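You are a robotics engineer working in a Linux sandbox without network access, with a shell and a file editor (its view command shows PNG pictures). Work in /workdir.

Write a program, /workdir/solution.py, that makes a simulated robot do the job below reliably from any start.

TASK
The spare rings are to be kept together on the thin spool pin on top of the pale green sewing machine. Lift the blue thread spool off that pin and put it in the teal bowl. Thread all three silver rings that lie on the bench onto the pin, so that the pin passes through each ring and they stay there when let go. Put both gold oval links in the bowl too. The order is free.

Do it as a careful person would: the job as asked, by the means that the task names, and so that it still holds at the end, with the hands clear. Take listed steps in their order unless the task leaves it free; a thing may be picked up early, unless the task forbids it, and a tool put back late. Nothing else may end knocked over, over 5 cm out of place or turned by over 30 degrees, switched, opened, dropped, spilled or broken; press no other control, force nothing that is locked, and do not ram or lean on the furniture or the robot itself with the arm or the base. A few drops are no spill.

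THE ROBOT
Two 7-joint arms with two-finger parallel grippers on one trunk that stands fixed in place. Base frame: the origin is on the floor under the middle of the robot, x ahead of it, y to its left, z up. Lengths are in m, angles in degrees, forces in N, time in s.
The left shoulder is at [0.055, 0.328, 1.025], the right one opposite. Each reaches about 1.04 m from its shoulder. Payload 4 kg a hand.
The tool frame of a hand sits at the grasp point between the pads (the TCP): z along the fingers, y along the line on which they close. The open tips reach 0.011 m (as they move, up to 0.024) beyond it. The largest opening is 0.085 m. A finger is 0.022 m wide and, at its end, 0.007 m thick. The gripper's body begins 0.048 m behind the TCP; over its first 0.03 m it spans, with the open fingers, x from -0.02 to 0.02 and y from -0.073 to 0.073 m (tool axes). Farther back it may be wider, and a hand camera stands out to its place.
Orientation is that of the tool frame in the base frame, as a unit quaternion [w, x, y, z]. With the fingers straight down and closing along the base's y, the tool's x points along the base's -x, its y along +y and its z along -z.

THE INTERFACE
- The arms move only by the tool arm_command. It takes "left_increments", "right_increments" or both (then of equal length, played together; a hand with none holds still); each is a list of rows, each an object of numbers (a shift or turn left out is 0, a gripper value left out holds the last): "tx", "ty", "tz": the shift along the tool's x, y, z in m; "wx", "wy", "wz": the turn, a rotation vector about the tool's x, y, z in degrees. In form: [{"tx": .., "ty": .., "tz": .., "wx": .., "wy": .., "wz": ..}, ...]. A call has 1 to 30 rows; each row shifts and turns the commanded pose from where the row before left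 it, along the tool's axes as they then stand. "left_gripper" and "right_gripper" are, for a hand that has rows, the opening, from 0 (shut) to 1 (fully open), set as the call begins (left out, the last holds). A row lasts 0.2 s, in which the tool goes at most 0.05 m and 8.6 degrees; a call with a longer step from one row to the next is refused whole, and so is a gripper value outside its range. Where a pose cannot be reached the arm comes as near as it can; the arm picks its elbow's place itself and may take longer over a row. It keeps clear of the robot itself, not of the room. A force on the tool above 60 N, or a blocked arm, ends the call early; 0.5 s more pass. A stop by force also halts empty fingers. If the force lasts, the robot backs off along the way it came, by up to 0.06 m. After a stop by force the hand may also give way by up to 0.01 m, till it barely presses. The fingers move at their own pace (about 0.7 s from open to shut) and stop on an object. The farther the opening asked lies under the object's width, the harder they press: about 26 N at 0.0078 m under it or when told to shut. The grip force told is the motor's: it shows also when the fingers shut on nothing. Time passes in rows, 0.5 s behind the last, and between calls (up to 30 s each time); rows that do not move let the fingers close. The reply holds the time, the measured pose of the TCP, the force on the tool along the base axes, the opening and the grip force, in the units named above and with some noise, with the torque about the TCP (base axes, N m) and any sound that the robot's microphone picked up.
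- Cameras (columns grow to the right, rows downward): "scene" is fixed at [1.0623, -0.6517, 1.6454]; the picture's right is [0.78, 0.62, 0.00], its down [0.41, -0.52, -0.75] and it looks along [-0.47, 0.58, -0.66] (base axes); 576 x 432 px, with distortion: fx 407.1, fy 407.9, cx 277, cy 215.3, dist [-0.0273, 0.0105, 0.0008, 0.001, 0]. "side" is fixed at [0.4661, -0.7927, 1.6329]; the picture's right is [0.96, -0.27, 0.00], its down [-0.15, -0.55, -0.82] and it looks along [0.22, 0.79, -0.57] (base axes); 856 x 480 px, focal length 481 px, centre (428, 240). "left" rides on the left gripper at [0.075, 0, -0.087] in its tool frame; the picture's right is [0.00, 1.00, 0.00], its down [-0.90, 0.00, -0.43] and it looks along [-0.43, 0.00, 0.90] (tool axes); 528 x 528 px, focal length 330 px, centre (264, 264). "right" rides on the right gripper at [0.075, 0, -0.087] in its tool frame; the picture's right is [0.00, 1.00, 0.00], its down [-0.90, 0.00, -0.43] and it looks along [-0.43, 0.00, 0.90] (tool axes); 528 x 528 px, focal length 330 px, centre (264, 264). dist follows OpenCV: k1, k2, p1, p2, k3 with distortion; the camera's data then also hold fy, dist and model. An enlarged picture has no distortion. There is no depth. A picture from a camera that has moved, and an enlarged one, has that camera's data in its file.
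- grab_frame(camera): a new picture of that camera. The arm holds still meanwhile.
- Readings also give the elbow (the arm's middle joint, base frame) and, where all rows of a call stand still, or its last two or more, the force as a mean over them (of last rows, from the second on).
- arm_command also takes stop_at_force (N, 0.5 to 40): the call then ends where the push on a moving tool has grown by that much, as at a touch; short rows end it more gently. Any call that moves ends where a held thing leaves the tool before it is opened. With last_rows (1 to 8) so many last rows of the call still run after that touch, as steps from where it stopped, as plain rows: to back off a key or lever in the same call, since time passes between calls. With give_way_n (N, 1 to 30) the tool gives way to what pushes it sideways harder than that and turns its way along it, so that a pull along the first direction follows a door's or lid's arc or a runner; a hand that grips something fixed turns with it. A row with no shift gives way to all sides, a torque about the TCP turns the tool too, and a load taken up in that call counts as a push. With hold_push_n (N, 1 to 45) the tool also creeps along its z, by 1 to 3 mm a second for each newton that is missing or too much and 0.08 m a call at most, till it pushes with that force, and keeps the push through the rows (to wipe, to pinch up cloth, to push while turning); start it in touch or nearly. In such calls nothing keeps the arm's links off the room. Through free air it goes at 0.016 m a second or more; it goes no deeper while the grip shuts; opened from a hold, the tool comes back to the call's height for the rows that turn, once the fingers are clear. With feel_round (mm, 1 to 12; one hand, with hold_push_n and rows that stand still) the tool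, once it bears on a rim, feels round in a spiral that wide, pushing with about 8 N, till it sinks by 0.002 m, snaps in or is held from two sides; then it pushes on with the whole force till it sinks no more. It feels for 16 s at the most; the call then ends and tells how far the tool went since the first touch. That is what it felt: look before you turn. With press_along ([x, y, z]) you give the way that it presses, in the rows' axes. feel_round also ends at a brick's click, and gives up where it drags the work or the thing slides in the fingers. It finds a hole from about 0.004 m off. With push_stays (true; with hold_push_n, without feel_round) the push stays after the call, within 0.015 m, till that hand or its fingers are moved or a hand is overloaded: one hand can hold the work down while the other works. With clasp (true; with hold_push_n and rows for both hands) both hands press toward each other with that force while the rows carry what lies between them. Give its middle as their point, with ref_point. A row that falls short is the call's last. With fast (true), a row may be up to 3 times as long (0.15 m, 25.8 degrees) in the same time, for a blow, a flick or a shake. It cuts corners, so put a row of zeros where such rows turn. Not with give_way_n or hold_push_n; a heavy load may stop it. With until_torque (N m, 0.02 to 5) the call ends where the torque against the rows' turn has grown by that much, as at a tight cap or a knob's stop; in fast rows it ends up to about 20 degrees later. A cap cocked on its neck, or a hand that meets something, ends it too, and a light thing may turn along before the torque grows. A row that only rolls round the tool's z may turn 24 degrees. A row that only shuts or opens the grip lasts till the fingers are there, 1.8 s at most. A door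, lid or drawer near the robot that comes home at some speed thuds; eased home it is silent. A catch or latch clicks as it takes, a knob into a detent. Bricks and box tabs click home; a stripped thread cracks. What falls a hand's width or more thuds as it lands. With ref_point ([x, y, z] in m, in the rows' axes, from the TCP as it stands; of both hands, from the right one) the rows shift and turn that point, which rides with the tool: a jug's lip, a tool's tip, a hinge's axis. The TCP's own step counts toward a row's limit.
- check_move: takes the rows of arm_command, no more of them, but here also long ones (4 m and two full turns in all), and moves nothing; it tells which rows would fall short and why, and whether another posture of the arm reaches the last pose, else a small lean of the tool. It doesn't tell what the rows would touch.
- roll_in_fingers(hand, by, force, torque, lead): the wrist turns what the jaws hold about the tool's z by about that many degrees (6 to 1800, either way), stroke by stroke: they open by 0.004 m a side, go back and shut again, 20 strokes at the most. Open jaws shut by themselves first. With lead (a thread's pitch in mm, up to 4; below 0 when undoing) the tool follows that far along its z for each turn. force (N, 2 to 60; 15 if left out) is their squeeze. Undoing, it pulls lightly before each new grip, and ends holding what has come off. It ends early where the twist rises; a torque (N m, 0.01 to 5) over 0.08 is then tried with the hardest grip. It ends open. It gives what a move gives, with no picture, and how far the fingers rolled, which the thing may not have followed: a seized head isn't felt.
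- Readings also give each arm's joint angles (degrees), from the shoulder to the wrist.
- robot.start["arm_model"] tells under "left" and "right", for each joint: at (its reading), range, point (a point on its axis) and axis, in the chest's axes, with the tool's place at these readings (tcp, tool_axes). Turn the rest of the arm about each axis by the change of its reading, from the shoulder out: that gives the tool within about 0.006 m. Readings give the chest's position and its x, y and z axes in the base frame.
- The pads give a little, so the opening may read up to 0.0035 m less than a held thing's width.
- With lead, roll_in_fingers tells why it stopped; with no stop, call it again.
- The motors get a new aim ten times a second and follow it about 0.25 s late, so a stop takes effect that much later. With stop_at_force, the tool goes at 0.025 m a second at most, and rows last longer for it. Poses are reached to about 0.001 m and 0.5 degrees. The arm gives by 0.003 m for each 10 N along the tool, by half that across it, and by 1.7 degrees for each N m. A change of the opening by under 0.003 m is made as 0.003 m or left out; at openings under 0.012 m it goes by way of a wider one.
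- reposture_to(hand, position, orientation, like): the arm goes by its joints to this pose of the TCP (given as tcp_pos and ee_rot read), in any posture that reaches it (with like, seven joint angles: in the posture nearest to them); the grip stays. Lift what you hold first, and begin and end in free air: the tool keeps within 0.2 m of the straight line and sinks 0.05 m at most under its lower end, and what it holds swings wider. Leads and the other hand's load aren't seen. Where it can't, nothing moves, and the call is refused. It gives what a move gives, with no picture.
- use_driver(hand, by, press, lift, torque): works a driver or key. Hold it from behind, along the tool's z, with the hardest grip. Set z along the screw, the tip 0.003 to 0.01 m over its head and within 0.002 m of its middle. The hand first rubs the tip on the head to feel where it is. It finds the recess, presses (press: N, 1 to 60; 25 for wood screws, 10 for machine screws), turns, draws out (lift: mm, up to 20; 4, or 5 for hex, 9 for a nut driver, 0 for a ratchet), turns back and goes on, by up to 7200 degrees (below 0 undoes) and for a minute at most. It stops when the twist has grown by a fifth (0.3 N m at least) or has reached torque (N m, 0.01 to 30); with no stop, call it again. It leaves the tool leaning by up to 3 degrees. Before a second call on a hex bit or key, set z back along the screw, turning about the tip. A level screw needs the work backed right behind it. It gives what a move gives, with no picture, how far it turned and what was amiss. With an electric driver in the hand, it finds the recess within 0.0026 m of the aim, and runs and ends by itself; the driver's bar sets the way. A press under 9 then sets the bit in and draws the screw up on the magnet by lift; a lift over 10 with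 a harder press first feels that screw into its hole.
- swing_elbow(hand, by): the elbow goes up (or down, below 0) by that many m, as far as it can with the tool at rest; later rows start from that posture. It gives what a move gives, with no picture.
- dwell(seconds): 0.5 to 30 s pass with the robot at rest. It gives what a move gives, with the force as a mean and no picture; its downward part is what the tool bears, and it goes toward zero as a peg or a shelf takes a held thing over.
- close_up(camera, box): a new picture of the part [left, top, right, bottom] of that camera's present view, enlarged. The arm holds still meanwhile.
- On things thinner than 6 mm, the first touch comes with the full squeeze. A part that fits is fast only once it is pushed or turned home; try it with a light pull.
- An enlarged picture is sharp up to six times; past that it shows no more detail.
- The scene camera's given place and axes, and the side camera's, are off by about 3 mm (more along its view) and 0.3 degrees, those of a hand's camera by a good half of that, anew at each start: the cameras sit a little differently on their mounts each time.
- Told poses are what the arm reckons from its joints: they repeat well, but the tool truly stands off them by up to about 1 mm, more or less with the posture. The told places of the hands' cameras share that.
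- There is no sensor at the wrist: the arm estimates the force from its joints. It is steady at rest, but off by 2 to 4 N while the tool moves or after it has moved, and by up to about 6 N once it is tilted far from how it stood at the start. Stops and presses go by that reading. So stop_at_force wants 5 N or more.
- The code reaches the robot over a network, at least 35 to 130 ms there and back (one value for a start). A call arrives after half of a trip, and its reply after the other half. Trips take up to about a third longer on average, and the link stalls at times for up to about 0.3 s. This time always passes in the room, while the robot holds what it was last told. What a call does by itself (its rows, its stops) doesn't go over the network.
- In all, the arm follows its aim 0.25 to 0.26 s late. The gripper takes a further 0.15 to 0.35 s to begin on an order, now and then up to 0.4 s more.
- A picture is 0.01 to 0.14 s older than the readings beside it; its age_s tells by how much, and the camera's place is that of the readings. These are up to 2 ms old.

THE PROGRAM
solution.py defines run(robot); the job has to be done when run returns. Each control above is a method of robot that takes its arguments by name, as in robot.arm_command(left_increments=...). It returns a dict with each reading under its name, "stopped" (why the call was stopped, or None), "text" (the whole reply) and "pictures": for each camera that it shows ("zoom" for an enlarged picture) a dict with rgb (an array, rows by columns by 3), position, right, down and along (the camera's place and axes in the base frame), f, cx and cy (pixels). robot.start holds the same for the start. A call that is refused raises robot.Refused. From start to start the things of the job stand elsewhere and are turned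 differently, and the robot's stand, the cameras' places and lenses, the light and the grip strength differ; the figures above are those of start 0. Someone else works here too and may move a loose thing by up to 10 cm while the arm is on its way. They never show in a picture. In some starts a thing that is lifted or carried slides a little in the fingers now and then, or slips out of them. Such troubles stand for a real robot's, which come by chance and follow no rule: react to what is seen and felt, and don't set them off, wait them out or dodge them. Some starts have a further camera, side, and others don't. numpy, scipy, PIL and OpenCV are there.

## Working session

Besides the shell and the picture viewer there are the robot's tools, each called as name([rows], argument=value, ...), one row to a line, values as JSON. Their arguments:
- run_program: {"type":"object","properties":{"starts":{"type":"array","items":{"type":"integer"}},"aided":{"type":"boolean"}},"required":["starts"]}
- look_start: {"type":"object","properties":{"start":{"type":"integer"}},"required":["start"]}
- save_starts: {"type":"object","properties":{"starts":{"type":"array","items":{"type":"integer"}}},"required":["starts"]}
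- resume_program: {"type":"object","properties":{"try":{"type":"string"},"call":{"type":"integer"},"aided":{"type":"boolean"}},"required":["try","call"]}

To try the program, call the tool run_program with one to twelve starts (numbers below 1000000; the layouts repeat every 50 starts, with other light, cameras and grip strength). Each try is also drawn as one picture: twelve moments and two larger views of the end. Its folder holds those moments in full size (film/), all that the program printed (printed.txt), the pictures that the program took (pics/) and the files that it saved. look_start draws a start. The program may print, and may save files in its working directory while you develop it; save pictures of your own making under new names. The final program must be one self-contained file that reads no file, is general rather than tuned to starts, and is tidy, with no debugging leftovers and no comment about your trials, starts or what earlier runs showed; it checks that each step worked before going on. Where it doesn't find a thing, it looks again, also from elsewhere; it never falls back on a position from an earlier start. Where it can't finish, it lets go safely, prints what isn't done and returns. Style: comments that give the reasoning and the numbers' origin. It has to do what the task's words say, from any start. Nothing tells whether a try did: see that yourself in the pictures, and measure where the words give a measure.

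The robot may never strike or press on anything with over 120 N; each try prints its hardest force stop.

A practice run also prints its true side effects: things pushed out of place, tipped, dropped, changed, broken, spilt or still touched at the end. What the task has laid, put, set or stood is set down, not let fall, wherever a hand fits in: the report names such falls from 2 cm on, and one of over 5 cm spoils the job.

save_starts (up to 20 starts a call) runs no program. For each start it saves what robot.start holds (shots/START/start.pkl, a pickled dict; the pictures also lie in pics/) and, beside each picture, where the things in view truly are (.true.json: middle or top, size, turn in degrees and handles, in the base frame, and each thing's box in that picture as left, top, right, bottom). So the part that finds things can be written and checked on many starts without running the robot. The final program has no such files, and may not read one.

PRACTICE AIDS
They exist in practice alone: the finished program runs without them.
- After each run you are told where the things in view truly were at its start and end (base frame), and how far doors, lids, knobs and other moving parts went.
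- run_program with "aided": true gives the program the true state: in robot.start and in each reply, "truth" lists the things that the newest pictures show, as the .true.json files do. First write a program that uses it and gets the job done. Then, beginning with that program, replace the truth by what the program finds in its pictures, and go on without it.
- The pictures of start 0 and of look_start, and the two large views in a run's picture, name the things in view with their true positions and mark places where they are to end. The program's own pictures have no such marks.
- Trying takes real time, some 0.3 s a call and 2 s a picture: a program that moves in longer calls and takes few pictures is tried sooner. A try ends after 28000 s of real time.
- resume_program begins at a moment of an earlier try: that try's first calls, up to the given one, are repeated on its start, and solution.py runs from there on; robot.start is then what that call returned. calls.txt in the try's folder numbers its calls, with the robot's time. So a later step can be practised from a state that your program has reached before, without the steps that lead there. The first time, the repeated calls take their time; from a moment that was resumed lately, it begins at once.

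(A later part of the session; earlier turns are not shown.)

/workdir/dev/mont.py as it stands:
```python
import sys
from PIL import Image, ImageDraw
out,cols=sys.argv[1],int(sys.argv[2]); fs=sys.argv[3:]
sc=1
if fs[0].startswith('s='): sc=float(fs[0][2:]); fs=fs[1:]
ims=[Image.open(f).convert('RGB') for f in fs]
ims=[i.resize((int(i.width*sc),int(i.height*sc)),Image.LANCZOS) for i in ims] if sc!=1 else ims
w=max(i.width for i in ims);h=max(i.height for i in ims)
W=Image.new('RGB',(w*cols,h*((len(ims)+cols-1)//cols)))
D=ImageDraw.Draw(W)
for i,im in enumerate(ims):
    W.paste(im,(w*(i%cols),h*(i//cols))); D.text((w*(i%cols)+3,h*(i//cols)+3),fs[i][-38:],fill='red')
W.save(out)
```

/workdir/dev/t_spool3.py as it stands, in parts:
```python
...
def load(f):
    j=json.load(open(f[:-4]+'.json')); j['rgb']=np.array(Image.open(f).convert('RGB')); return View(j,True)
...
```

```bash
cd /workdir; md5sum solution.py dev/final_v3.py; cd runs/050_start9; grep -n "" log.txt | sed -n '/choose_grasp/,$p' | awk -F'#' '{split($2,a,"]"); if (a[1]>=48 && a[1]<=80) print}' | cut -c1-210; ls pics | grep png | tr '\n' ' '
```

```text
caa91a23dddd0c5700fea06d86327144  solution.py
caa91a23dddd0c5700fea06d86327144  dev/final_v3.py
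89:[134.5 #49]  camera_place (array([ 76.3,   0.1, -88.1]), 0.63)
90:[134.5 #49]  picture left [  0.824  -0.017   1.167 -24.407  66.162] gap 0.0560 F [0.1, -1.1, 0.4] q [ 12  39 -25  66  55  16 -43]
91:[134.5 #49]  see_bowl (False, array([0.6067, 0.2551, 0.8   ]))
92:[134.5 #49]  take_in spool [ 0.892 -0.049  1.092] up 1.00 | ring [ 0.816 -0.208  0.803] up 0.85 | ring [0.553 0.037 0.803] up 0.86 | ring [ 0.743 -0.052  0.803] up 0.87
93:[134.5 #49]  sight spool [ 0.885 -0.051  1.092] up 1.00 err [-0.4 -0.5  0.5]
94:[136.9 #51]  camera_place (array([ 76.3,   0.1, -88.2]), 0.63)
95:[136.9 #51]  picture left [  0.849  -0.034   1.13  -24.407  66.162] gap 0.0560 F [-0.5, -0.6, 0.7] q [ 15  44 -21  62  56  13 -45]
96:[136.9 #51]  see_bowl (False, array([0.6067, 0.2551, 0.8   ]))
97:[136.9 #51]  take_in ring [ 0.816 -0.208  0.803] up 0.85 | ring [0.553 0.037 0.803] up 0.86 | ring [ 0.743 -0.052  0.803] up 0.87 | spool [ 0.885 -0.051  1.092] up 1.00
98:[136.9 #51]  sight spool [ 0.884 -0.051  1.093] up 1.00 err [-0.5 -0.7  0.5]
99:[140.1 #52]  feel 0.0002 left [  0.877  -0.047   1.098 -24.407  66.162] gap 0.0560 F [-0.9, 0.5, 1.2] q [ 16  50 -20  56  56  13 -44]
100:[141.5 #53]  set_gap 0.0220 -> 0.0317
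101:[145.9 #56] INJECT spool 0 [ 0.0004 -0.0002  1.1166] False
102:[145.9 #56] !! move Lost injected drop [ 0.8849 -0.0509  1.1166]
103:[147.2 #57]  route [[-0.45, 0.69, 1.2]]
104:[152.0 #58] search ('spool', (array([ 0.8849, -0.0509,  1.1166]), True))
105:[152.0 #58]  route [[-0.25, 0.05, 1.18]]
106:[158.1 #60]  camera_place (array([ 73.7,  -0.9, -87.1]), 0.69)
107:[158.1 #60]  picture right [  0.634  -0.002   1.181 -10.528  44.759] gap 0.0851 F [1.7, -2.7, 0.9] q [ 48  28   5  60  36  67 -62]
108:[158.1 #60]  see_bowl (False, array([0.6067, 0.2551, 0.8   ]))
109:[158.1 #60]  take_in ring [0.553 0.037 0.803] up 0.86 | ring [ 0.817 -0.209  0.803] up 0.85 | ring [ 0.742 -0.05   0.803] up 0.87
110:[158.1 #60]  route [[-0.25, 0.05, 1.08]]
111:[160.8 #62]  camera_place (array([ 73.7,  -0.9, -87.1]), 0.7)
112:[160.8 #62]  picture right [  0.635  -0.003   1.081 -10.465  30.03 ] gap 0.0851 F [2.3, -2.2, 0.8] q [ 40  34   0  60  25  68 -56]
113:[160.8 #62]  see_bowl (False, array([0.6067, 0.2551, 0.8   ]))
114:[160.8 #62]  take_in ring [0.551 0.037 0.803] up 0.86 | ring [ 0.816 -0.208  0.803] up 0.85 | ring [ 0.742 -0.05   0.803] up 0.87
115:[160.8 #62]  fell_in_bowl False
116:[160.8 #62]  route [[-0.05, -0.35, 0.98]]
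117:[164.8 #64]  camera_place (array([ 73.6,  -0.9, -87.1]), 0.7)
118:[164.8 #64]  picture right [ 0.838 -0.401  0.981 35.015 44.979] gap 0.0851 F [1.7, 0.1, 0.2] q [-35  59 -48  54   7  46  49]
119:[164.8 #64]  see_bowl (False, array([0.6067, 0.2551, 0.8   ]))
120:[164.8 #64]  take_in ring [0.551 0.037 0.803] up 0.86 | ring [ 0.742 -0.05   0.803] up 0.87 | ring [ 0.815 -0.207  0.803] up 0.85
121:[164.8 #64]  route [[-0.25, 0.15, 1.18]]
122:[169.8 #66]  camera_place (array([ 73.7,  -0.9, -87.1]), 0.69)
123:[169.8 #66]  picture right [ 0.635  0.096  1.181 -3.341 45.177] gap 0.0851 F [1.6, -1.7, -0.4] q [ 55  37  10  46  30  69 -56]
124:[169.8 #66]  see_bowl (False, array([0.6067, 0.2551, 0.8   ]))
125:[169.8 #66]  take_in ring [0.551 0.037 0.803] up 0.86 | ring [ 0.742 -0.05   0.803] up 0.87 | ring [ 0.816 -0.209  0.803] up 0.85
126:[169.8 #66]  route [[-0.25, 0.05, 0.98]]
127:[172.8 #68]  camera_place (array([ 73.6,  -0.9, -87.1]), 0.68)
128:[172.8 #68]  picture right [ 0.634 -0.002  0.982 30.067 45.211] gap 0.0851 F [0.7, -1.6, 1.7] q [ 23  28 -10 101  34   7 -31]
129:[172.8 #68]  see_bowl (False, array([0.6067, 0.2551, 0.8   ]))
130:[172.8 #68]  take_in ring [0.551 0.037 0.803] up 0.86 | ring [ 0.816 -0.209  0.803] up 0.85 | ring [ 0.742 -0.049  0.803] up 0.87
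131:[172.8 #68]  route [[-0.35, -0.25, 0.98]]
132:[176.8 #70]  camera_place (array([ 77.5,   1.6, -92.9]), 0.45)
133:[176.8 #70]  picture right [ 0.538 -0.303  0.981 43.313 45.148] gap 0.0851 F [2.1, -0.2, -1.2] q [-73  49 -86 118  43  25  15]
134:[176.8 #70]  see_bowl (False, array([0.6067, 0.2551, 0.8   ]))
135:[176.8 #70]  take_in ring [0.552 0.035 0.803] up 0.86 | ring [ 0.815 -0.208  0.803] up 0.85 | ring [ 0.741 -0.051  0.803] up 0.87
136:[176.8 #70]  route [[-0.05, -0.25, 1.08]]
137:[180.9 #72]  camera_place (array([ 73.7,  -0.9, -87.2]), 0.66)
138:[180.9 #72]  picture right [ 0.838 -0.301  1.081 42.092 45.074] gap 0.0851 F [1.9, -0.9, 1.0] q [-29  63 -79  42  41  64  32]
139:[180.9 #72]  see_bowl (False, array([0.6067, 0.2551, 0.8   ]))
140:[180.9 #72]  take_in ring [0.552 0.035 0.803] up 0.86 | ring [ 0.815 -0.208  0.803] up 0.85 | ring [ 0.741 -0.051  0.803] up 0.87
141:[180.9 #72]  route [[-0.05, -0.35, 1.08]]
142:[183.0 #74]  camera_place (array([ 73.7,  -0.9, -87.1]), 0.66)
143:[183.0 #74]  picture right [ 0.838 -0.4    1.082 35.138 45.133] gap 0.0851 F [2.1, -1.0, -0.2] q [-36  63 -78  40  40  64  33]
144:[183.0 #74]  see_bowl (False, array([0.6067, 0.2551, 0.8   ]))
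145:[183.0 #74]  take_in ring [0.552 0.035 0.803] up 0.86 | ring [ 0.815 -0.208  0.803] up 0.85 | ring [ 0.741 -0.051  0.803] up 0.87
146:[183.0 #74]  route [[-0.46, -0.58, 1.2]]
147:[188.1 #75] take_posture right [  0.431  -0.64    1.202 -39.955  12.049] gap 0.0851 F [-1.0, -1.3, -0.5] q [-74  25 -63  59  27  96 -18]
148:[191.8 #76]  take_posture right [  0.428  -0.639   1.2   -39.841  11.907] gap 0.0851 F [3.0, -0.3, 0.9] q [-40  15   1  62   0  91   0]
149:[191.8 #76]  route [[-0.19, 0.45, 1.0], [-0.15, 0.45, 0.98]]
150:[195.8 #77]    THUD
151:[195.8 #78]  camera_place (array([ 76.1,   0.1, -87.5]), 0.65)
152:[195.8 #78]  picture left [  0.73    0.397   0.98  -34.055  45.088] gap 0.0851 F [0.1, -0.4, -0.2] q [-46  46 -47  83  -5  31  57]
153:[195.8 #78]  see_bowl (False, array([0.6067, 0.2551, 0.8   ]))
154:[195.8 #78]  take_in ring [0.552 0.035 0.803] up 0.86 | ring [ 0.815 -0.208  0.803] up 0.85 | ring [ 0.741 -0.051  0.803] up 0.87
155:[195.8 #78]  route [[-0.05, 0.15, 1.18]]
156:[199.3 #80]  camera_place (array([ 76.1,   0.1, -87.6]), 0.7)
157:[199.3 #80]  picture left [  0.833   0.098   1.18  -16.354  45.122] gap 0.0851 F [0.6, -0.1, -0.1] q [14 42 -9 38  9 56 -4]
158:[199.3 #80]  see_bowl (False, array([0.6067, 0.2551, 0.8   ]))
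159:[199.3 #80]  take_in ring [0.552 0.035 0.803] up 0.86 | ring [ 0.815 -0.208  0.803] up 0.85 | ring [ 0.741 -0.051  0.803] up 0.87
160:[199.3 #80]  search {'link': 2, 'spool': 0, 'ring': 0}
161:[199.3 #80] inspect 
162:[199.3 #80]  route [[-0.25, 0.05, 1.08]]
000_left.png 000_right.png 000_scene.png 000_side.png 009_left.png 013_right.png 015_right.png 016_scene.png 017_side.png 020_right.png 022_right.png 025_right.png 027_right.png 034_right.png 040_right.png 044_left.png 047_left.png 053_left.png 059_left.png 064_left.png 066_left.png 077_right.png 080_right.png 082_right.png 085_right.png 087_right.png 089_right.png 092_right.png 094_right.png 099_left.png 101_left.png 104_left.png 106_left.png 108_left.png 112_right.png 116_right.png 118_right.png 120_right.png 122_right.png 125_right.png 128_left.png 132_right.png 134_right.png 136_right.png 140_left.png 142_left.png 147_right.png 149_right.png 154_left.png 156_left.png 158_left.png 161_left.png 164_right.png 
```

```bash
cd /workdir/runs/050_start9; python3 - <<'E'
import json
S=json.load(open('shots.json'))
for i,s in enumerate(S):
    if 14<=i<=30: print(i,s['tag'],s['camera'],[ [round(c,3) for c in t['centre']] for t in s['truth'] if t['name']=='thread spool'])
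E
cd pics; python3 /workdir/dev/mont.py /tmp/m9.png 3 s=0.7 066_left.png 077_right.png 080_right.png ../film/$(ls ../film | sed -n 7p) ../film/$(ls ../film | sed -n 8p) 099_left.png; ls ../film
```

```text
14 g left [[0.885, -0.05, 1.092]]
15 g left [[0.885, -0.05, 1.092]]
16 g left [[0.885, -0.05, 1.092]]
17 g right [[0.414, 0.625, 1.167]]
18 g right [[0.414, 0.625, 1.167]]
19 g right [[0.414, 0.624, 1.167]]
20 g right [[0.414, 0.624, 1.167]]
21 g right [[0.414, 0.624, 1.167]]
22 g right [[0.414, 0.625, 1.167]]
23 g right [[0.414, 0.625, 1.167]]
24 g right [[0.414, 0.624, 1.167]]
25 g left [[0.653, 0.853, 0.015]]
26 g left [[0.653, 0.853, 0.015]]
27 g left [[0.653, 0.853, 0.015]]
28 g left [[0.653, 0.853, 0.015]]
29 g left [[0.653, 0.853, 0.015]]
30 g right [[0.653, 0.853, 0.015]]
00_0s.png
01_27s.png
02_48s.png
03_73s.png
04_97s.png
05_121s.png
06_143s.png
07_170s.png
08_204s.png
09_247s.png
10_295s.png
11_344s.png
```

View /tmp/m9.png

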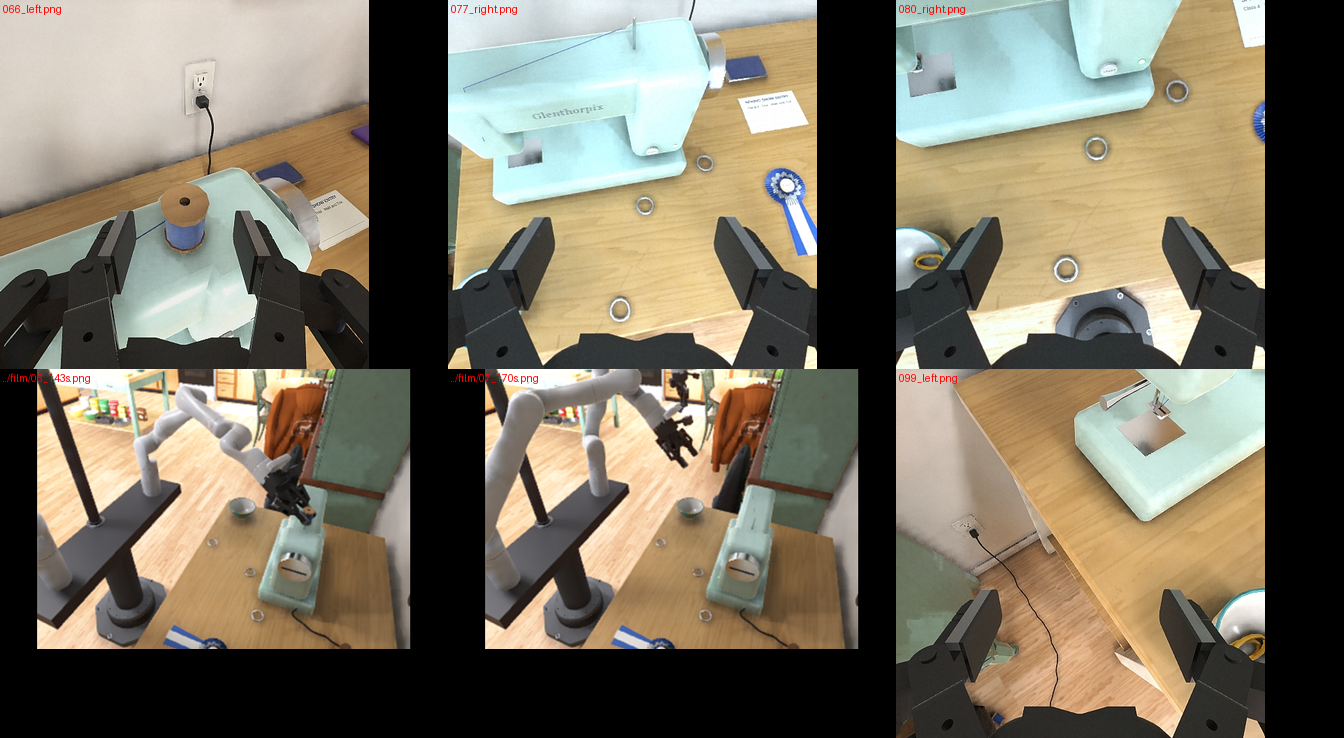

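```bash
cd /workdir/runs/050_start33; awk -F'#' '{split($2,a,"]"); if (a[1]>=118 && a[1]<=200) print}' log.txt | grep -v "see_bowl\|take_in\|route" | cut -c1-175 | grep -v "picture.*0.085" | head -90
```

```text
[315.9 #118]  take_posture left [ 0.428  0.639  1.2   39.974 11.874] gap 0.0848 F [2.1, 1.7, 0.1] q [-38  15   3  62  -1  91   1]
[319.4 #120]  camera_place (array([ 76.3,  -0.3, -88.9]), 0.73)
[319.4 #120]  search {'link': 2, 'spool': 0, 'ring': 0}
[324.2 #121] put_away ring [ 0.741 -0.04   0.803] up 0.88
[324.2 #121]  choose_grasp right [ 0.734 -0.043  0.823 23.065 48.   ] open 0.057 cost 0.2 
[329.7 #123]  camera_place (array([ 76.1,  -0.4, -88.8]), 0.66)
[329.7 #123]  picture right [ 0.686 -0.063  0.904 22.88  48.062] gap 0.0572 F [-0.8, -1.3, -0.7] q [ 33  38  15 105  36 -13 -41]
[329.7 #123]  sight ring [ 0.741 -0.039  0.803] up 0.88 err [ 2.4  1.1 -0. ]
[332.2 #125]  camera_place (array([ 76.4,  -0.3, -89.1]), 0.57)
[332.2 #125]  picture right [ 0.728 -0.045  0.835 22.88  48.062] gap 0.0572 F [-1.8, -1.7, 0.1] q [ 34  50  18  97  34 -17 -43]
[332.2 #125]  sight ring [ 0.741 -0.039  0.803] up 0.88 err [ 1.9  1.  -0. ]
[334.2 #126]  feel 0.0014 right [ 0.734 -0.041  0.821 22.871 48.165] gap 0.0572 F [-0.3, -1.4, 2.1] q [ 35  52  19  96  33 -18 -42]
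[336.6 #127]  set_gap 0.0310 -> 0.0377
[338.2 #128]  set_gap 0.0570 -> 0.0572
[338.2 #128] !! lift Lost the jaws shut to 38 mm and do not have it [ 0.7409 -0.039   0.803 ]
[340.3 #129] search ('ring', (array([ 0.7409, -0.039 ,  0.803 ]), False))
[344.6 #131]  camera_place (array([ 76.4,  -0.5, -89.2]), 0.59)
[344.6 #131]  search {'link': 2, 'spool': 0, 'ring': 0}
[344.6 #131] put_away ring [0.548 0.015 0.803] up 0.87
[344.6 #131]  choose_grasp right [ 0.541  0.013  0.823 15.237 48.   ] open 0.057 cost 0.3 
[348.6 #133]  camera_place (array([ 76. ,  -0.4, -88.6]), 0.66)
[348.6 #133]  picture right [ 0.49  -0.     0.905 15.338 47.922] gap 0.0572 F [-0.1, -2.0, 1.4] q [ 93  40  58 126  24 -13 -64]
[348.6 #133]  sight ring [0.549 0.014 0.803] up 0.88 err [1.9 1.2 0. ]
[350.6 #135]  camera_place (array([ 76.3,  -0.3, -89.1]), 0.56)
[350.6 #135]  picture right [ 0.534  0.01   0.835 15.12  48.222] gap 0.0572 F [-1.7, -1.7, 0.9] q [ 83  53  52 122  20 -22 -66]
[350.6 #135]  sight ring [0.549 0.014 0.803] up 0.88 err [1.6 1.  0. ]
[352.4 #136]  feel 0.0016 right [ 0.54   0.013  0.821 15.286 47.839] gap 0.0572 F [-1.7, -2.3, 3.7] q [ 82  55  51 120  19 -23 -66]
[353.6 #137]  set_gap 0.0310 -> 0.0411
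[354.8 #138]    stopped: stopped in row 3 (right hand): the held thing left the tool; the commanded pose is now the
[356.4 #139] !! move Lost it slipped out of the fingers [0.5483 0.0143 0.8341]
[362.1 #141] take_posture right [  0.428  -0.638   1.2   -39.926  11.826] gap 0.0312 F [0.5, 0.6, 1.9] q [ 96 -35  87  63  44 103 -30]
[368.8 #142]  take_posture right [  0.428  -0.639   1.2   -39.837  12.015] gap 0.0312 F [0.8, 0.3, 2.9] q [-39  15   2  62  -1  91   1]
[368.8 #142] search ('ring', (array([0.5483, 0.0143, 0.8341]), True))
[374.8 #144]  camera_place (array([ 76.3,  -0.4, -88.8]), 0.73)
[374.8 #144]  search {'link': 2, 'spool': 0, 'ring': 0}
[374.8 #144] put_away ring [ 0.84  -0.241  0.803] up 0.87
[374.8 #144]  choose_grasp right [ 0.833 -0.242  0.823  6.528 48.   ] open 0.057 cost 0.2 
[378.3 #146]  camera_place (array([ 76.1,  -0.4, -88.7]), 0.67)
[378.3 #146]  picture right [ 0.781 -0.249  0.906  6.355 48.11 ] gap 0.0572 F [-1.4, -0.8, -0.2] q [ 14  42  12  95  53  -8 -58]
[378.3 #146]  sight ring [ 0.839 -0.24   0.803] up 0.87 err [1.8 0.8 0. ]
[380.4 #148]  camera_place (array([ 76.2,  -0.3, -89. ]), 0.58)
[380.4 #148]  picture right [ 0.824 -0.242  0.836  6.308 48.104] gap 0.0572 F [-0.9, -1.4, 0.8] q [ 16  53  16  87  48 -12 -56]
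[380.4 #148]  sight ring [ 0.839 -0.24   0.803] up 0.87 err [2.  1.4 0. ]
[382.3 #149]  feel 0.0014 right [ 0.832 -0.241  0.821  6.668 48.102] gap 0.0572 F [-1.9, -1.7, 3.0] q [ 16  55  16  85  47 -13 -56]
[384.4 #150]  set_gap 0.0310 -> 0.0359
[386.7 #151]  set_gap 0.0570 -> 0.0567
[386.7 #151] !! lift Lost the jaws shut to 36 mm and do not have it [ 0.839  -0.2396  0.803 ]
[393.2 #153] search ('ring', (array([ 0.839 , -0.2396,  0.803 ]), False))
[399.4 #155]  camera_place (array([ 76.1,  -0.4, -88.3]), 0.65)
[399.4 #155]  picture right [ 0.636 -0.402  0.98  32.865 45.027] gap 0.0848 F [0.1, -1.4, -0.2] q [-63  42 -60 101   0  24  53]
[399.4 #155]  search {'link': 2, 'spool': 0, 'ring': 0}
[399.4 #155] put_away ring [ 0.737 -0.038  0.803] up 0.87
[399.4 #155]  choose_grasp right [  0.73   -0.034   0.823 -26.654  48.   ] open 0.057 cost 0.5 
[404.3 #157]  camera_place (array([ 75.6,  -0.4, -88. ]), 0.69)
[404.3 #157]  picture right [  0.684  -0.011   0.905 -26.626  48.216] gap 0.0567 F [0.3, -1.7, 2.1] q [ 77  83  97  73 -59  57 -36]
[404.3 #157]  sight ring [ 0.736 -0.042  0.803] up 0.88 err [ 2.2  0.5 -0. ]
[407.0 #159]  camera_place (array([ 75.9,  -0.5, -88.2]), 0.61)
[407.0 #159]  picture right [  0.722  -0.035   0.835 -26.546  48.066] gap 0.0567 F [0.4, -2.1, 1.2] q [ 72  88  92  72 -63  51 -35]
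[407.0 #159]  sight ring [ 0.736 -0.042  0.803] up 0.88 err [ 1.7  0.5 -0. ]
[408.8 #160]  feel 0.0013 right [  0.729  -0.038   0.821 -26.614  47.973] gap 0.0572 F [-0.7, 0.2, 3.8] q [ 71  89  91  71 -64  50 -36]
[410.0 #161]  set_gap 0.0310 -> 0.0408
[414.1 #163]    stopped: stopped in row 6 (right hand): the held thing left the tool; the commanded pose is now the
[415.6 #164] !! move Lost it slipped out of the fingers [ 0.737  -0.043   0.8336]
[420.1 #165] take_posture right [  0.428  -0.638   1.2   -40.09   12.017] gap 0.0312 F [1.1, 1.6, 0.8] q [  3  26  78  63 -32  98  24]
[424.4 #166]  take_posture right [  0.428  -0.639   1.2   -40.105  11.949] gap 0.0312 F [0.6, 1.1, 1.5] q [-39  15   2  62  -1  91   0]
[424.4 #166] search ('ring', (array([ 0.737 , -0.043 ,  0.8336]), True))
[430.2 #168]  camera_place (array([ 76. ,  -0.4, -88.5]), 0.6)
[430.2 #168]  search {'link': 2, 'spool': 0, 'ring': 0}
[430.2 #168] put_away ring [ 0.835 -0.238  0.803] up 0.86
[430.2 #168]  choose_grasp right [ 0.831 -0.245  0.823 56.764 48.   ] open 0.057 cost 0.5 
[433.7 #170]  camera_place (array([ 75.8,  -0.4, -88.2]), 0.65)
[433.7 #170]  picture right [ 0.802 -0.288  0.904 56.852 48.011] gap 0.0572 F [-1.1, -1.2, -0.5] q [-34  68 -56  58   8  47  67]
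[433.7 #170]  sight ring [ 0.832 -0.236  0.803] up 0.87 err [ 0.4  2.6 -0. ]
[435.7 #172]  camera_place (array([ 75.8,  -0.4, -88.3]), 0.63)
[435.7 #172]  picture right [ 0.824 -0.25   0.836 56.691 47.85 ] gap 0.0572 F [-1.9, -2.2, -0.8] q [-28  75 -54  56   9  41  68]
[435.7 #172]  sight ring [ 0.832 -0.237  0.803] up 0.87 err [-0.1  2.2 -0. ]
[438.3 #173]  feel 0.0014 right [ 0.827 -0.244  0.821 56.71  47.992] gap 0.0577 F [-2.2, -1.3, 2.0] q [-28  76 -54  55   9  40  69]
[440.0 #174]  set_gap 0.0310 -> 0.0408
[451.3 #177]  feel 0.0005 right [ 0.875 -0.055  1.093 18.696 52.379] gap 0.0408 F [-1.2, -1.4, -0.5] q [ 27  46  22  51 -28  33  16]
[452.6 #178]  set_gap 0.0550 -> 0.0549
[454.6 #180]  camera_place (array([ 76.4,  -0.3, -89.1]), 0.64)
[454.6 #180]  picture right [ 0.83  -0.07   1.166 18.733 52.01 ] gap 0.0549 F [-1.6, -1.0, -1.3] q [ 29  38  24  54 -25  39  14]
[454.6 #180]  put_away {'link': 2, 'spool': 0, 'ring': 1}
[454.6 #180] put_away ring [0.548 0.016 0.803] up 0.86
[454.6 #180]  choose_grasp right [ 0.544  0.008  0.823 65.327 48.   ] open 0.057 cost 0.4 
[458.3 #182]  camera_place (array([ 75.9,  -0.4, -88.6]), 0.62)
[458.3 #182]  picture right [ 0.522 -0.04   0.906 65.153 48.228] gap 0.0577 F [-0.7, -0.6, -0.5] q [-26  47 -58 118 -46   0 102]
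[458.3 #182]  sight ring [0.548 0.015 0.803] up 0.88 err [ 1.6  1.4 -0. ]
[460.3 #184]  camera_place (array([ 76. ,  -0.4, -88.6]), 0.63)
[460.3 #184]  picture right [ 0.541  0.001  0.836 65.218 48.196] gap 0.0577 F [-2.4, -1.1, -1.0] q [-19  62 -59 114 -44 -13 106]
```

```bash
cd /workdir; cat dev/x_grasp.py | head -60; echo ------; cat dev/grasps.py; for f in $(grep -l "x_grasp\|def trial\|AHEAD" runs/*/solution.py | head -12); do d=$(dirname $f); echo == $d; head -c 1500 $d/printed.txt; done
```

```text
def run(robot):
    job = Job(robot); job.scout.find_site(); site = job.site
    rings = [t for t in site.things if t.kind == 'ring' and t.score > SURE]
    g, thing = min(((choose_grasp(site, job.arms, t), t) for t in rings), key=lambda x: x[0].cost if x[0] else 99)
    arm, az0 = g.arm, g.pose[3]
    arm.travel(site, look_pose(g.pose), gap=0.057)
    n = 0; home = thing.centre.copy()
    for dz in (1.5, 3.0):
      for side in (0, 3):
        res = []
        for off in (-8, -6, -4, -2, 0, 2, 4, 6):
            n += 1; az = az0 + (7.5 if n % 2 else -7.5)
            pose = grasp_pose(thing, az, 48., 0.041)
            arm.move(pose + 0.3 * (look_pose(pose) - pose))
            r = robot.grab_frame(camera=arm.hand)
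            f = find(View(r['pictures'][arm.hand], True), 'ring', thing.centre - 0.003 * UP, 0.03)
            if not f: print('gone'); return
            thing = f[0]
            e = min((thing.centre - t['centre'] for t in r['truth'] if t['name'] == 'harness ring'), key=np.linalg.norm) @ heading(az) * 1000
            pose = shifted(grasp_pose(thing, az, 48., 0.041), (off - 1.5) / 1000 * heading(az) + side / 1000 * heading(az + 90))
            arm.move(pose + 0.15 * (look_pose(pose) - pose), step=0.02); arm.sync()
            arm.feel(shifted(pose, -dz / 1000 * UP), force=12)
            gap = arm.set_gap(0.031); fz = arm.read('ft_force')[2]; out = 'MISS'
            if gap > 0.037:
                up = shifted(pose, 0.012 * UP)
                arm.play([shifted(pose, 0.006 * UP), up] + [shifted(up, [0.02, 0, 0]), shifted(up, [-0.02, 0, 0]), up] * 2)
                out = 'ok' if arm.read('finger_gap') > 0.037 and not arm.reading['stopped'] else 'LOST'
                if out == 'ok': arm.move(shifted(pose, 0.0005 * UP), step=0.006)
            arm.set_gap(0.057)
            res.append('%+d(e%+.1f):%s %.1f F%.0f' % (off, e, out, gap * 1000, fz))
        print('dz', dz, 'side', side, ' | '.join(res))
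------
import sys,re,glob,numpy as np
num=lambda s:np.array(re.findall(r'-?\d+\.?\d*(?:e[-+]?\d+)?',s),float)
rows=[]
for r in sorted(sum((glob.glob('/workdir/runs/'+a) for a in sys.argv[1:]),[])):
    try: L=open(r+'/log.txt').read().split('\n')
    except OSError: continue
    for i,l in enumerate(L):
        if ' feel ' in l and i+1<len(L) and 'set_gap' in L[i+1] and 'sight' in L[i-1] and 'err [' in L[i-1]:
            kind=L[i-1].split('sight ')[1].split()[0]
            if kind=='spool': continue
            p=num(l.split('[')[2].split(']')[0]); F=num(l.split('F [')[1].split(']')[0]); e=num(L[i-1].split('err [')[1]); d=float(l.split('feel ')[1].split()[0])
            a=np.radians(p[3]); ah=e[0]*np.cos(a)+e[1]*np.sin(a); sd=-e[0]*np.sin(a)+e[1]*np.cos(a)
            gap=float(L[i+1].split('->')[1]); out='ok'
            for m in L[i+2:i+40]:
                if 'put_away' in m or ' feel ' in m or 'INJECT' in m: break
                if '!!' in m:
                    out='MISS' if 'do not have' in m or 'missed' in m else 'lost %.0fcm'%(100*np.linalg.norm(num(m.split('[')[-1])[:3]-[*p[:2],.803])) if 'slipped' in m else 'other'; break
            rows.append((kind,r[-11:].strip('/'),l.split('feel')[1].split()[1][0],p[4],d*1000,F[2],ah,sd,gap*1000,out))
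for k in('ring','link'):
    R=[x for x in rows if x[0]==k]; A=np.array([x[3:9] for x in R if x[9]=='ok'])
    print(k,len(R),'ok: tilt,dz,Fz,ahead,side,gap mean',A.mean(0).round(1),'min',A.min(0).round(1),'max',A.max(0).round(1))
    for x in R:
        if x[9]!='ok': print('  %s %s %s tilt %.0f dz %.1f Fz %.1f ahead %.1f side %.1f gap %.1f %s'%x)
== runs/009_start1
  posture: t 9.6 left [ 0.3716  0.5479  1.1898 35.164  24.8374] gap 0.0851 F [0.7, 1.7, -1.9] q [-37.2, -8.5, -1.6, 93.0, -0.5, 70.7, 0.5] 
  posture: t 19.3 right [  0.3714  -0.5478   1.1903 -35.0028  24.8843] gap 0.0851 F [-2.9, 0.8, -0.2] q [-37.7, -8.6, -1.7, 93.1, -0.9, 70.6, 1.1] 
  survey: t 24.2 right [ 0.5845 -0.2498  1.1501  0.0295 29.7964] gap 0.0851 F [-1.0, 1.0, -0.2] q [-10.9, 10.8, -28.4, 84.2, 15.2, 58.0, -20.6] 
  survey: t 32.9 left [ 0.5854  0.1508  1.1502  0.2213 30.0177] gap 0.0851 F [1.1, -0.2, -1.7] q [0.2, 16.7, -35.6, 78.5, 28.3, 63.9, -39.9] 
SURVEY [('spool', array([ 0.885, -0.05 ,  1.092])), ('ring', array([0.578, 0.001, 0.803])), ('ring', array([ 0.617, -0.141,  0.803])), ('ring', array([ 0.776, -0.209,  0.803])), ('link', array([ 0.537, -0.119,  0.802])), ('link', array([ 0.696, -0.122,  0.802]))]
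GRASP link [ 0.537 -0.119  0.802] left [ 0.5385 -0.1177  0.8259 42.     10.    ] 0.025 0.041 cost 0.7 2.1s
  look: t 39.1 left [ 0.5306 -0.1254  0.925  42.0056 10.0991] gap 0.0408 F [0.2, 0.4, -0.6] q [41.4, 56.2, -23.4, 42.5, 29.4, 85.7, -100.0] 
link tilt 0 dz 0.0 under 1000.0 | z-cmd at -0.4 shut 3.9 Fz -0.3 -0.2 gap 0.0 0.0 grip 13.5 14.3 True (array([0.0005, 0.0127, 0.0398]), 0, [0.8, 0.804])
link tilt 0 dz -1.0 under 1000.0 | z-cmd at -0.1 shut 5.0 Fz -1.4 6.8 gap 0.0 0.0 grip 10.9 11.7 False (array([0.0001, 0.0104, 0.0362]), 0, [0.8, 0.804])
link tilt 0 dz -2.0 under 1000.0 | z-cmd at 0.6 shut 5.8 Fz 0.8 7.2 gap 0.0 0.0 grip 11.4 11.3 False (arra== runs/010_start2
  posture: t 9.5 left [ 0.3713  0.5473  1.19   35.25   24.8924] gap 0.0852 F [-0.6, -2.6, -0.2] q [-36.6, -8.7, -1.0, 93.2, -0.6, 70.5, 0.3] 
  posture: t 19.2 right [  0.3712  -0.5484   1.1899 -35.0104  24.7775] gap 0.0852 F [0.6, 1.4, 0.7] q [-37.3, -8.5, -1.3, 93.1, -0.8, 70.6, 0.9] 
GRASP link [0.557 0.056 0.802] left [  0.5577   0.0557   0.8253 -21.      -5.    ] 0.025 0.041 cost 0.2 1.4s
  look: t 26.4 left [  0.5631   0.0546   0.9256 -20.7539  -5.0121] gap 0.0408 F [0.7, -0.7, -0.6] q [16.8, 47.8, -26.1, 60.4, 18.0, 80.4, -19.0] 
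link tilt 0 dz -1.0 under 2.0 HELD | z at -1.0 shut 0.1 Fz 0.1 0.8 gap 0.0248 0.0248 grip 17.2 34.4 True (array([-0.    ,  0.001 , -0.0002]), 0, [0.819, 0.823])
link tilt 0 dz -1.0 under 3.0 HELD | z at -0.9 shut 0.0 Fz 1.8 1.3 gap 0.0248 0.0248 grip 17.1 17.0 True (array([ 0.0013,  0.0012, -0.0001]), 0, [0.819, 0.823])
link tilt 0 dz -1.0 under 4.0 HELD | z at -0.5 shut -0.2 Fz 1.4 1.0 gap 0.0248 0.0248 grip 17.9 17.2 True (array([-0.0006,  0.001 , -0.0007]), 0, [0.818, 0.823])
link tilt 0 dz -1.0 under 5.0 HELD | z at -0.9 shut 0.0 Fz 1.1 0.7 gap 0.0248 0.0248 grip 16.6 16.8 True (array([ 0.0006,  0.0012, -0.0001]), 0, [0.819, 0.823])
link tilt 0 dz -1.0 under 6.0 HELD | z at -0.5 shut -0.2 Fz 1.2 -0.2 gap 0.0248 0.0248 grip 17.7 17.5 True (array([0.0006, 0.0011, 0.    ]), 0, [0.819, 0.823])
link tilt 15 dz -1.0 under 2.0 LOST | z at 0.2 shut 0.5 Fz 0.3 0.7 gap 0.0236 0.0236 grip 0.1 0.1 True (array([-0.0044,  0.0007,  0.0188]), 0, [0.8, 0.8== runs/010_start3
  posture: t 9.8 left [ 0.3718  0.5479  1.19   35.2162 24.8689] gap 0.0851 F [2.4, -2.3, -1.3] q [-35.4, -8.5, -0.1, 93.0, -0.3, 70.7, 0.0] 
  posture: t 19.5 right [  0.3712  -0.5476   1.1903 -35.2581  25.1395] gap 0.0851 F [0.8, -1.2, -0.5] q [-34.9, -8.9, 0.4, 93.4, -0.1, 70.3, 0.0] 
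GRASP link [0.558 0.021 0.802] left [  0.559    0.0193   0.8259 -59.      10.    ] 0.025 0.041 cost 0.2 1.5s
  look: t 26.6 left [  0.5533   0.029    0.925  -59.0483   9.7621] gap 0.0412 F [0.6, -1.1, 0.1] q [13.2, 39.2, -27.6, 78.6, 15.4, 57.2, 17.7] 
link tilt 0 dz -1.0 under 2.0 HELD | z at -1.3 shut -0.5 Fz 1.1 2.6 gap 0.0248 0.0248 grip 2.1 1.8 True (array([ 0.0001, -0.0002, -0.0002]), 0, [0.818, 0.823])
link tilt 0 dz -1.0 under 3.0 HELD | z at -1.2 shut -0.4 Fz -1.1 0.5 gap 0.0248 0.0248 grip 3.7 3.7 True (array([-0.0006,  0.0003, -0.001 ]), 0, [0.818, 0.823])
link tilt 0 dz -1.0 under 4.0 LOST | z at -1.1 shut -0.2 Fz -0.6 1.5 gap 0.0248 0.0212 grip 6.0 0.0 False (array([-0.0006, -0.0003,  0.0137]), 0, [0.8, 0.804])
link tilt 0 dz -1.0 under 5.0 LOST | z at -0.7 shut -0.3 Fz -1.0 1.5 gap 0.0248 0.0193 grip 20.4 0.1 False (array([ 0.0003, -0.0005,  0.0093]), 0, [0.8, 0.804])
link tilt 0 dz -1.0 under 6.0 LOST | z at -1.6 shut -0.2 Fz -1.1 1.8 gap 0.0248 0.0137 grip 19.7 0.1 False (array([-0.0011, -0.0006,  0.008 ]), 0, [0.8, 0.804])
link tilt 15 dz -1.0 under 2.0 LOST | z at -1.2 shut -0.5 Fz -0.2 2.4 gap 0.0245 0.0229 grip 2.3 0.0 True (array([-0.0053,  0.0004,  0.0175]), 0, [0.8, 0.80== runs/011_start3
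  posture: t 9.8 left [ 0.3718  0.5479  1.19   35.2162 24.8689] gap 0.0851 F [2.4, -2.3, -1.3] q [-35.4, -8.5, -0.1, 93.0, -0.3, 70.7, 0.0] 
  posture: t 19.6 right [  0.3714  -0.5475   1.1899 -35.2581  25.1395] gap 0.0851 F [-0.3, -1.5, 0.5] q [-34.2, -8.8, 0.9, 93.4, 0.1, 70.3, -0.2] 
GRASP link [0.558 0.021 0.802] left [  0.559    0.0193   0.8259 -59.      10.    ] 0.025 0.041 cost 0.2 1.2s
  look: t 26.9 left [  0.5538   0.0295   0.9258 -58.9791  10.0912] gap 0.0412 F [0.6, -1.1, 0.2] q [12.7, 39.2, -27.9, 78.7, 15.1, 57.1, 18.0] 
1 link out tilt 0 under 2.0 LOST 1.8s | z at -1.7 shut -0.5 Fz -1.7 1.3 gap 0.0248 0.0223 grip 3.4 0.0 (array([ 0.0004, -0.0002,  0.0183]), 0)
2 link out tilt 0 under 5.0 LOST 1.2s | z at -1.9 shut -0.3 Fz -1.0 2.4 gap 0.0248 0.0196 grip 20.0 0.0 (array([-0.001 ,  0.0007,  0.0096]), 0)
3 link wall tilt 0 under 42.0 LOST 1.2s | z at -0.3 shut 0.3 Fz 2.3 4.4 gap 0.0059 0.0 grip 19.6 17.7 (array([ 0.0014, -0.0013,  0.0105]), 0)
4 link wall tilt 0 under 2.0 LOST 1.4s | z at -0.3 shut -0.3 Fz 2.7 2.8 gap 0.0068 0.0036 grip 5.0 0.0 (array([ 0.0009, -0.0009,  0.0122]), 0)
5 link out tilt 30 under 5.0 HELD 8.8s | z at -1.7 shut -0.6 Fz -1.5 2.3 gap 0.0245 0.0245 grip 20.5 20.1 (array([ 0.0001, -0.0004, -0.0004]), 0)
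6 link wall tilt 30 under 42.0 HELD 8.6s | z at -0.4 shut -0.5 Fz 2.5 3.3 gap 0.0059 0.0059 grip 19.4 19.4 (array([-0.0003, -0.0011, -0.0014]), 1)
GRASP ring [ 0.733 -0.281  0.803] right [ 0.7282 -0.2814  0.825   4.1558 35.    ] 0.0419999999== runs/012_start0
  posture: t 9.4 left [ 0.3718  0.5484  1.1897 34.8884 24.9987] gap 0.0852 F [-2.0, -2.0, -1.7] q [-34.3, -8.7, 1.0, 93.3, -0.1, 70.3, 0.3] 
  posture: t 19.0 right [  0.3714  -0.5475   1.19   -34.9951  24.991 ] gap 0.0852 F [0.5, 0.1, -0.8] q [-34.2, -8.7, 1.1, 93.3, -0.2, 70.5, 0.3] 
0.10682087154538805 Thing(kind='link', centre=array([0.562, 0.03 , 0.802]), axis=array([0.5446, 0.8387, 0.    ]), score=1.0, tried=[]) right [ 0.5612  0.0288  0.8266 57.     30.    ]
1 link tilt 30 xoff -3 (-3.0) dz -1.5 under 25 HELD 2.5s | z shut 0.0 Fz 1.9 gap 0.0236 0.0236 grip 25.8 25.8
2 link tilt 30 xoff 0 (0.2) dz -1.5 under 25 HELD 2.6s | z shut 0.1 Fz 1.0 gap 0.0245 0.0245 grip 25.0 26.1
3 link tilt 30 xoff 3 (4.3) dz -1.5 under 25 HELD 2.6s | z shut 0.0 Fz 3.4 gap 0.024 0.024 grip 26.1 25.9
4 link tilt 38 xoff -3 (-2.6) dz -1.5 under 25 HELD 2.6s | z shut 0.1 Fz 1.6 gap 0.024 0.024 grip 25.9 25.7
5 link tilt 38 xoff 0 (0.8) dz -1.5 under 25 HELD 2.5s | z shut 0.3 Fz 2.1 gap 0.0248 0.0248 grip 25.9 25.6
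6 link tilt 38 xoff 3 (3.3) dz -1.5 under 25 HELD 2.7s | z shut 0.3 Fz 1.0 gap 0.0245 0.0236 grip 25.6 25.7
7 link tilt 46 xoff -3 (-2.6) dz -1.5 under 25 HELD 2.7s | z shut 0.2 Fz 2.2 gap 0.0236 0.0236 grip 25.6 25.0
8 link tilt 46 xoff 0 (-0.3) dz -1.5 under 25 HELD 2.7s | z shut 0.1 Fz 2.7 gap 0.0245 0.0245 grip 25.7 25.7
9 link tilt 46 xoff 3 (2.5) dz -1.5 under 25 HELD 2.5s | z shut 0.2 Fz 1.7 gap 0.0248 0.0248 grip 25.7 25.9
10 link tilt 54 xoff -3 (-2.8) dz -1.5 under 25 HELD 2.== runs/012_start3
  posture: t 9.8 left [ 0.3714  0.5478  1.1896 35.2239 24.7623] gap 0.0851 F [2.4, -2.3, -0.5] q [-35.2, -8.5, 0.1, 93.1, -0.2, 70.7, 0.2] 
  posture: t 19.5 right [  0.3718  -0.5476   1.1892 -35.2818  25.1734] gap 0.0851 F [0.2, -1.5, 1.5] q [-36.6, -8.8, -1.1, 93.5, -0.4, 70.1, 0.3] 
0.0021881818048705526 Thing(kind='link', centre=array([ 0.727, -0.068,  0.802]), axis=array([0.9336, 0.3584, 0.    ]), score=1.0, tried=[]) right [ 0.7256 -0.0685  0.8266 21.     30.    ]
1 link tilt 30 xoff -3 (-3.0) dz -1.5 under 25 HELD 2.6s | z shut -0.2 Fz 0.8 gap 0.0239 0.0239 grip 20.6 21.2
2 link tilt 30 xoff 0 (0.0) dz -1.5 under 25 HELD 2.6s | z shut -0.1 Fz 0.4 gap 0.0245 0.0245 grip 20.6 20.9
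3 link tilt 30 xoff 3 (3.2) dz -1.5 under 25 HELD 2.8s | z shut -0.1 Fz 0.5 gap 0.0239 0.0239 grip 20.5 21.1
4 link tilt 38 xoff -3 (-3.2) dz -1.5 under 25 HELD 2.6s | z shut -0.2 Fz 1.7 gap 0.0236 0.0236 grip 20.5 20.8
5 link tilt 38 xoff 0 (-0.2) dz -1.5 under 25 HELD 2.6s | z shut 0.0 Fz 2.5 gap 0.0245 0.0245 grip 20.7 21.0
6 link tilt 38 xoff 3 (3.0) dz -1.5 under 25 HELD 2.6s | z shut 0.0 Fz 2.6 gap 0.0245 0.0245 grip 20.9 20.5
7 link tilt 46 xoff -3 (-3.1) dz -1.5 under 25 HELD 2.6s | z shut 0.0 Fz 3.1 gap 0.0236 0.0236 grip 20.3 20.3
8 link tilt 46 xoff 0 (-0.4) dz -1.5 under 25 HELD 2.8s | z shut -0.2 Fz 3.2 gap 0.0245 0.0245 grip 20.3 21.1
9 link tilt 46 xoff 3 (3.4) dz -1.5 under 25 HELD 2.6s | z shut -0.2 Fz 2.7 gap 0.0245 0.0245 grip 20.7 20.9
10 link tilt 54 xoff -3 (-2.9) dz -1.5 
```

```bash
cd /workdir; for d in $(grep -l "^dz " runs/*/printed.txt); do echo == $d; grep "^dz " $d | sed 's/ F-\?[0-9]*//g' | cut -c1-260; done; python3 dev/grasps.py '04*' '050*'
```

```text
== runs/026_start10/printed.txt
dz 1.5 side 0 -8(e-0.1):MISS 36.3 | -6(e+0.1):MISS 31.6 | -4(e+0.5):MISS 30.8 | -2(e+0.6):ok 40.6 | +0(e-0.0):ok 42.1 | +2(e-0.0):ok 41.0 | +4(e-0.0):ok 41.3 | +6(e+0.2):ok 41.0
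dz 1.5 side 3 -8(e+0.2):MISS 31.6 | -6(e+0.3):MISS 30.8 | -4(e+0.8):ok 41.0 | -2(e+0.1):MISS 29.3 | +0(e+0.8):ok 41.3 | +2(e+0.1):ok 41.3 | +4(e-0.2):ok 41.3 | +6(e-0.2):LOST 38.6
dz 3.0 side 0 -8(e-0.5):MISS 30.8 | -6(e+0.5):MISS 36.3 | -4(e+0.4):MISS 31.2 | -2(e+0.2):ok 41.3 | +0(e-0.4):ok 41.3 | +2(e-0.2):ok 41.3 | +4(e-0.3):ok 41.0 | +6(e+0.5):LOST 39.4
== runs/026_start11/printed.txt
dz 1.5 side 0 -8(e-0.9):MISS 31.7 | -6(e-1.3):MISS 31.7 | -4(e-0.1):MISS 31.7 | -2(e-1.3):MISS 31.2 | +0(e+0.4):ok 41.5 | +2(e-0.6):ok 40.8 | +4(e-1.1):ok 41.3 | +6(e-1.1):ok 40.8
ring 36 ok: tilt,dz,Fz,ahead,side,gap mean [48.2  1.5  3.3  0.6  0.6 41.1] min [44.   0.8  0.3 -0.7 -0.9 40.3] max [52.   2.8  8.3  2.1  2.7 42. ]
  ring 43_start645 r tilt 48 dz 1.7 Fz 3.3 ahead 0.8 side -0.2 gap 41.3 lost 10cm
  ring 43_start645 r tilt 48 dz 1.5 Fz 1.3 ahead 0.8 side -0.3 gap 41.5 lost 34cm
  ring 050_start14 r tilt 52 dz 1.8 Fz 2.0 ahead 0.5 side -0.2 gap 40.3 lost 34cm
  ring 050_start14 r tilt 52 dz 1.6 Fz 1.0 ahead -0.4 side 1.1 gap 40.3 lost 37cm
  ring 050_start27 l tilt 48 dz 2.3 Fz 4.4 ahead 0.3 side 1.0 gap 40.9 lost 9cm
  ring 050_start27 l tilt 48 dz 2.3 Fz 4.1 ahead 0.9 side 0.8 gap 40.9 lost 15cm
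  ring 050_start33 r tilt 48 dz 1.4 Fz 2.1 ahead 2.1 side 0.2 gap 37.7 MISS
  ring 050_start33 r tilt 48 dz 1.6 Fz 3.7 ahead 1.8 side 0.5 gap 41.1 lost 3cm
  ring 050_start33 r tilt 48 dz 1.4 Fz 3.0 ahead 2.1 side 1.2 gap 35.9 MISS
  ring 050_start33 r tilt 48 dz 1.3 Fz 3.8 ahead 1.3 side 1.2 gap 40.8 lost 3cm
  ring 050_start33 r tilt 48 dz 1.3 Fz 4.0 ahead 0.9 side -0.1 gap 40.8 lost 18cm
  ring 50_start703 r tilt 48 dz 2.0 Fz 5.0 ahead 0.2 side -0.4 gap 40.7 lost 31cm
link 22 ok: tilt,dz,Fz,ahead,side,gap mean [41.3  2.2  4.8  0.2 -0.1 24.7] min [36.1  1.8  2.5 -0.9 -1.  24.3] max [48.2  2.8 10.8  0.8  1.4 25. ]
  link 43_start645 l tilt 40 dz 2.0 Fz 2.6 ahead 0.0 side 0.1 gap 24.8 lost 6cm
  link 050_start33 l tilt 40 dz 1.9 Fz 4.5 ahead 0.7 side 0.3 gap 24.4 lost 3cm
```

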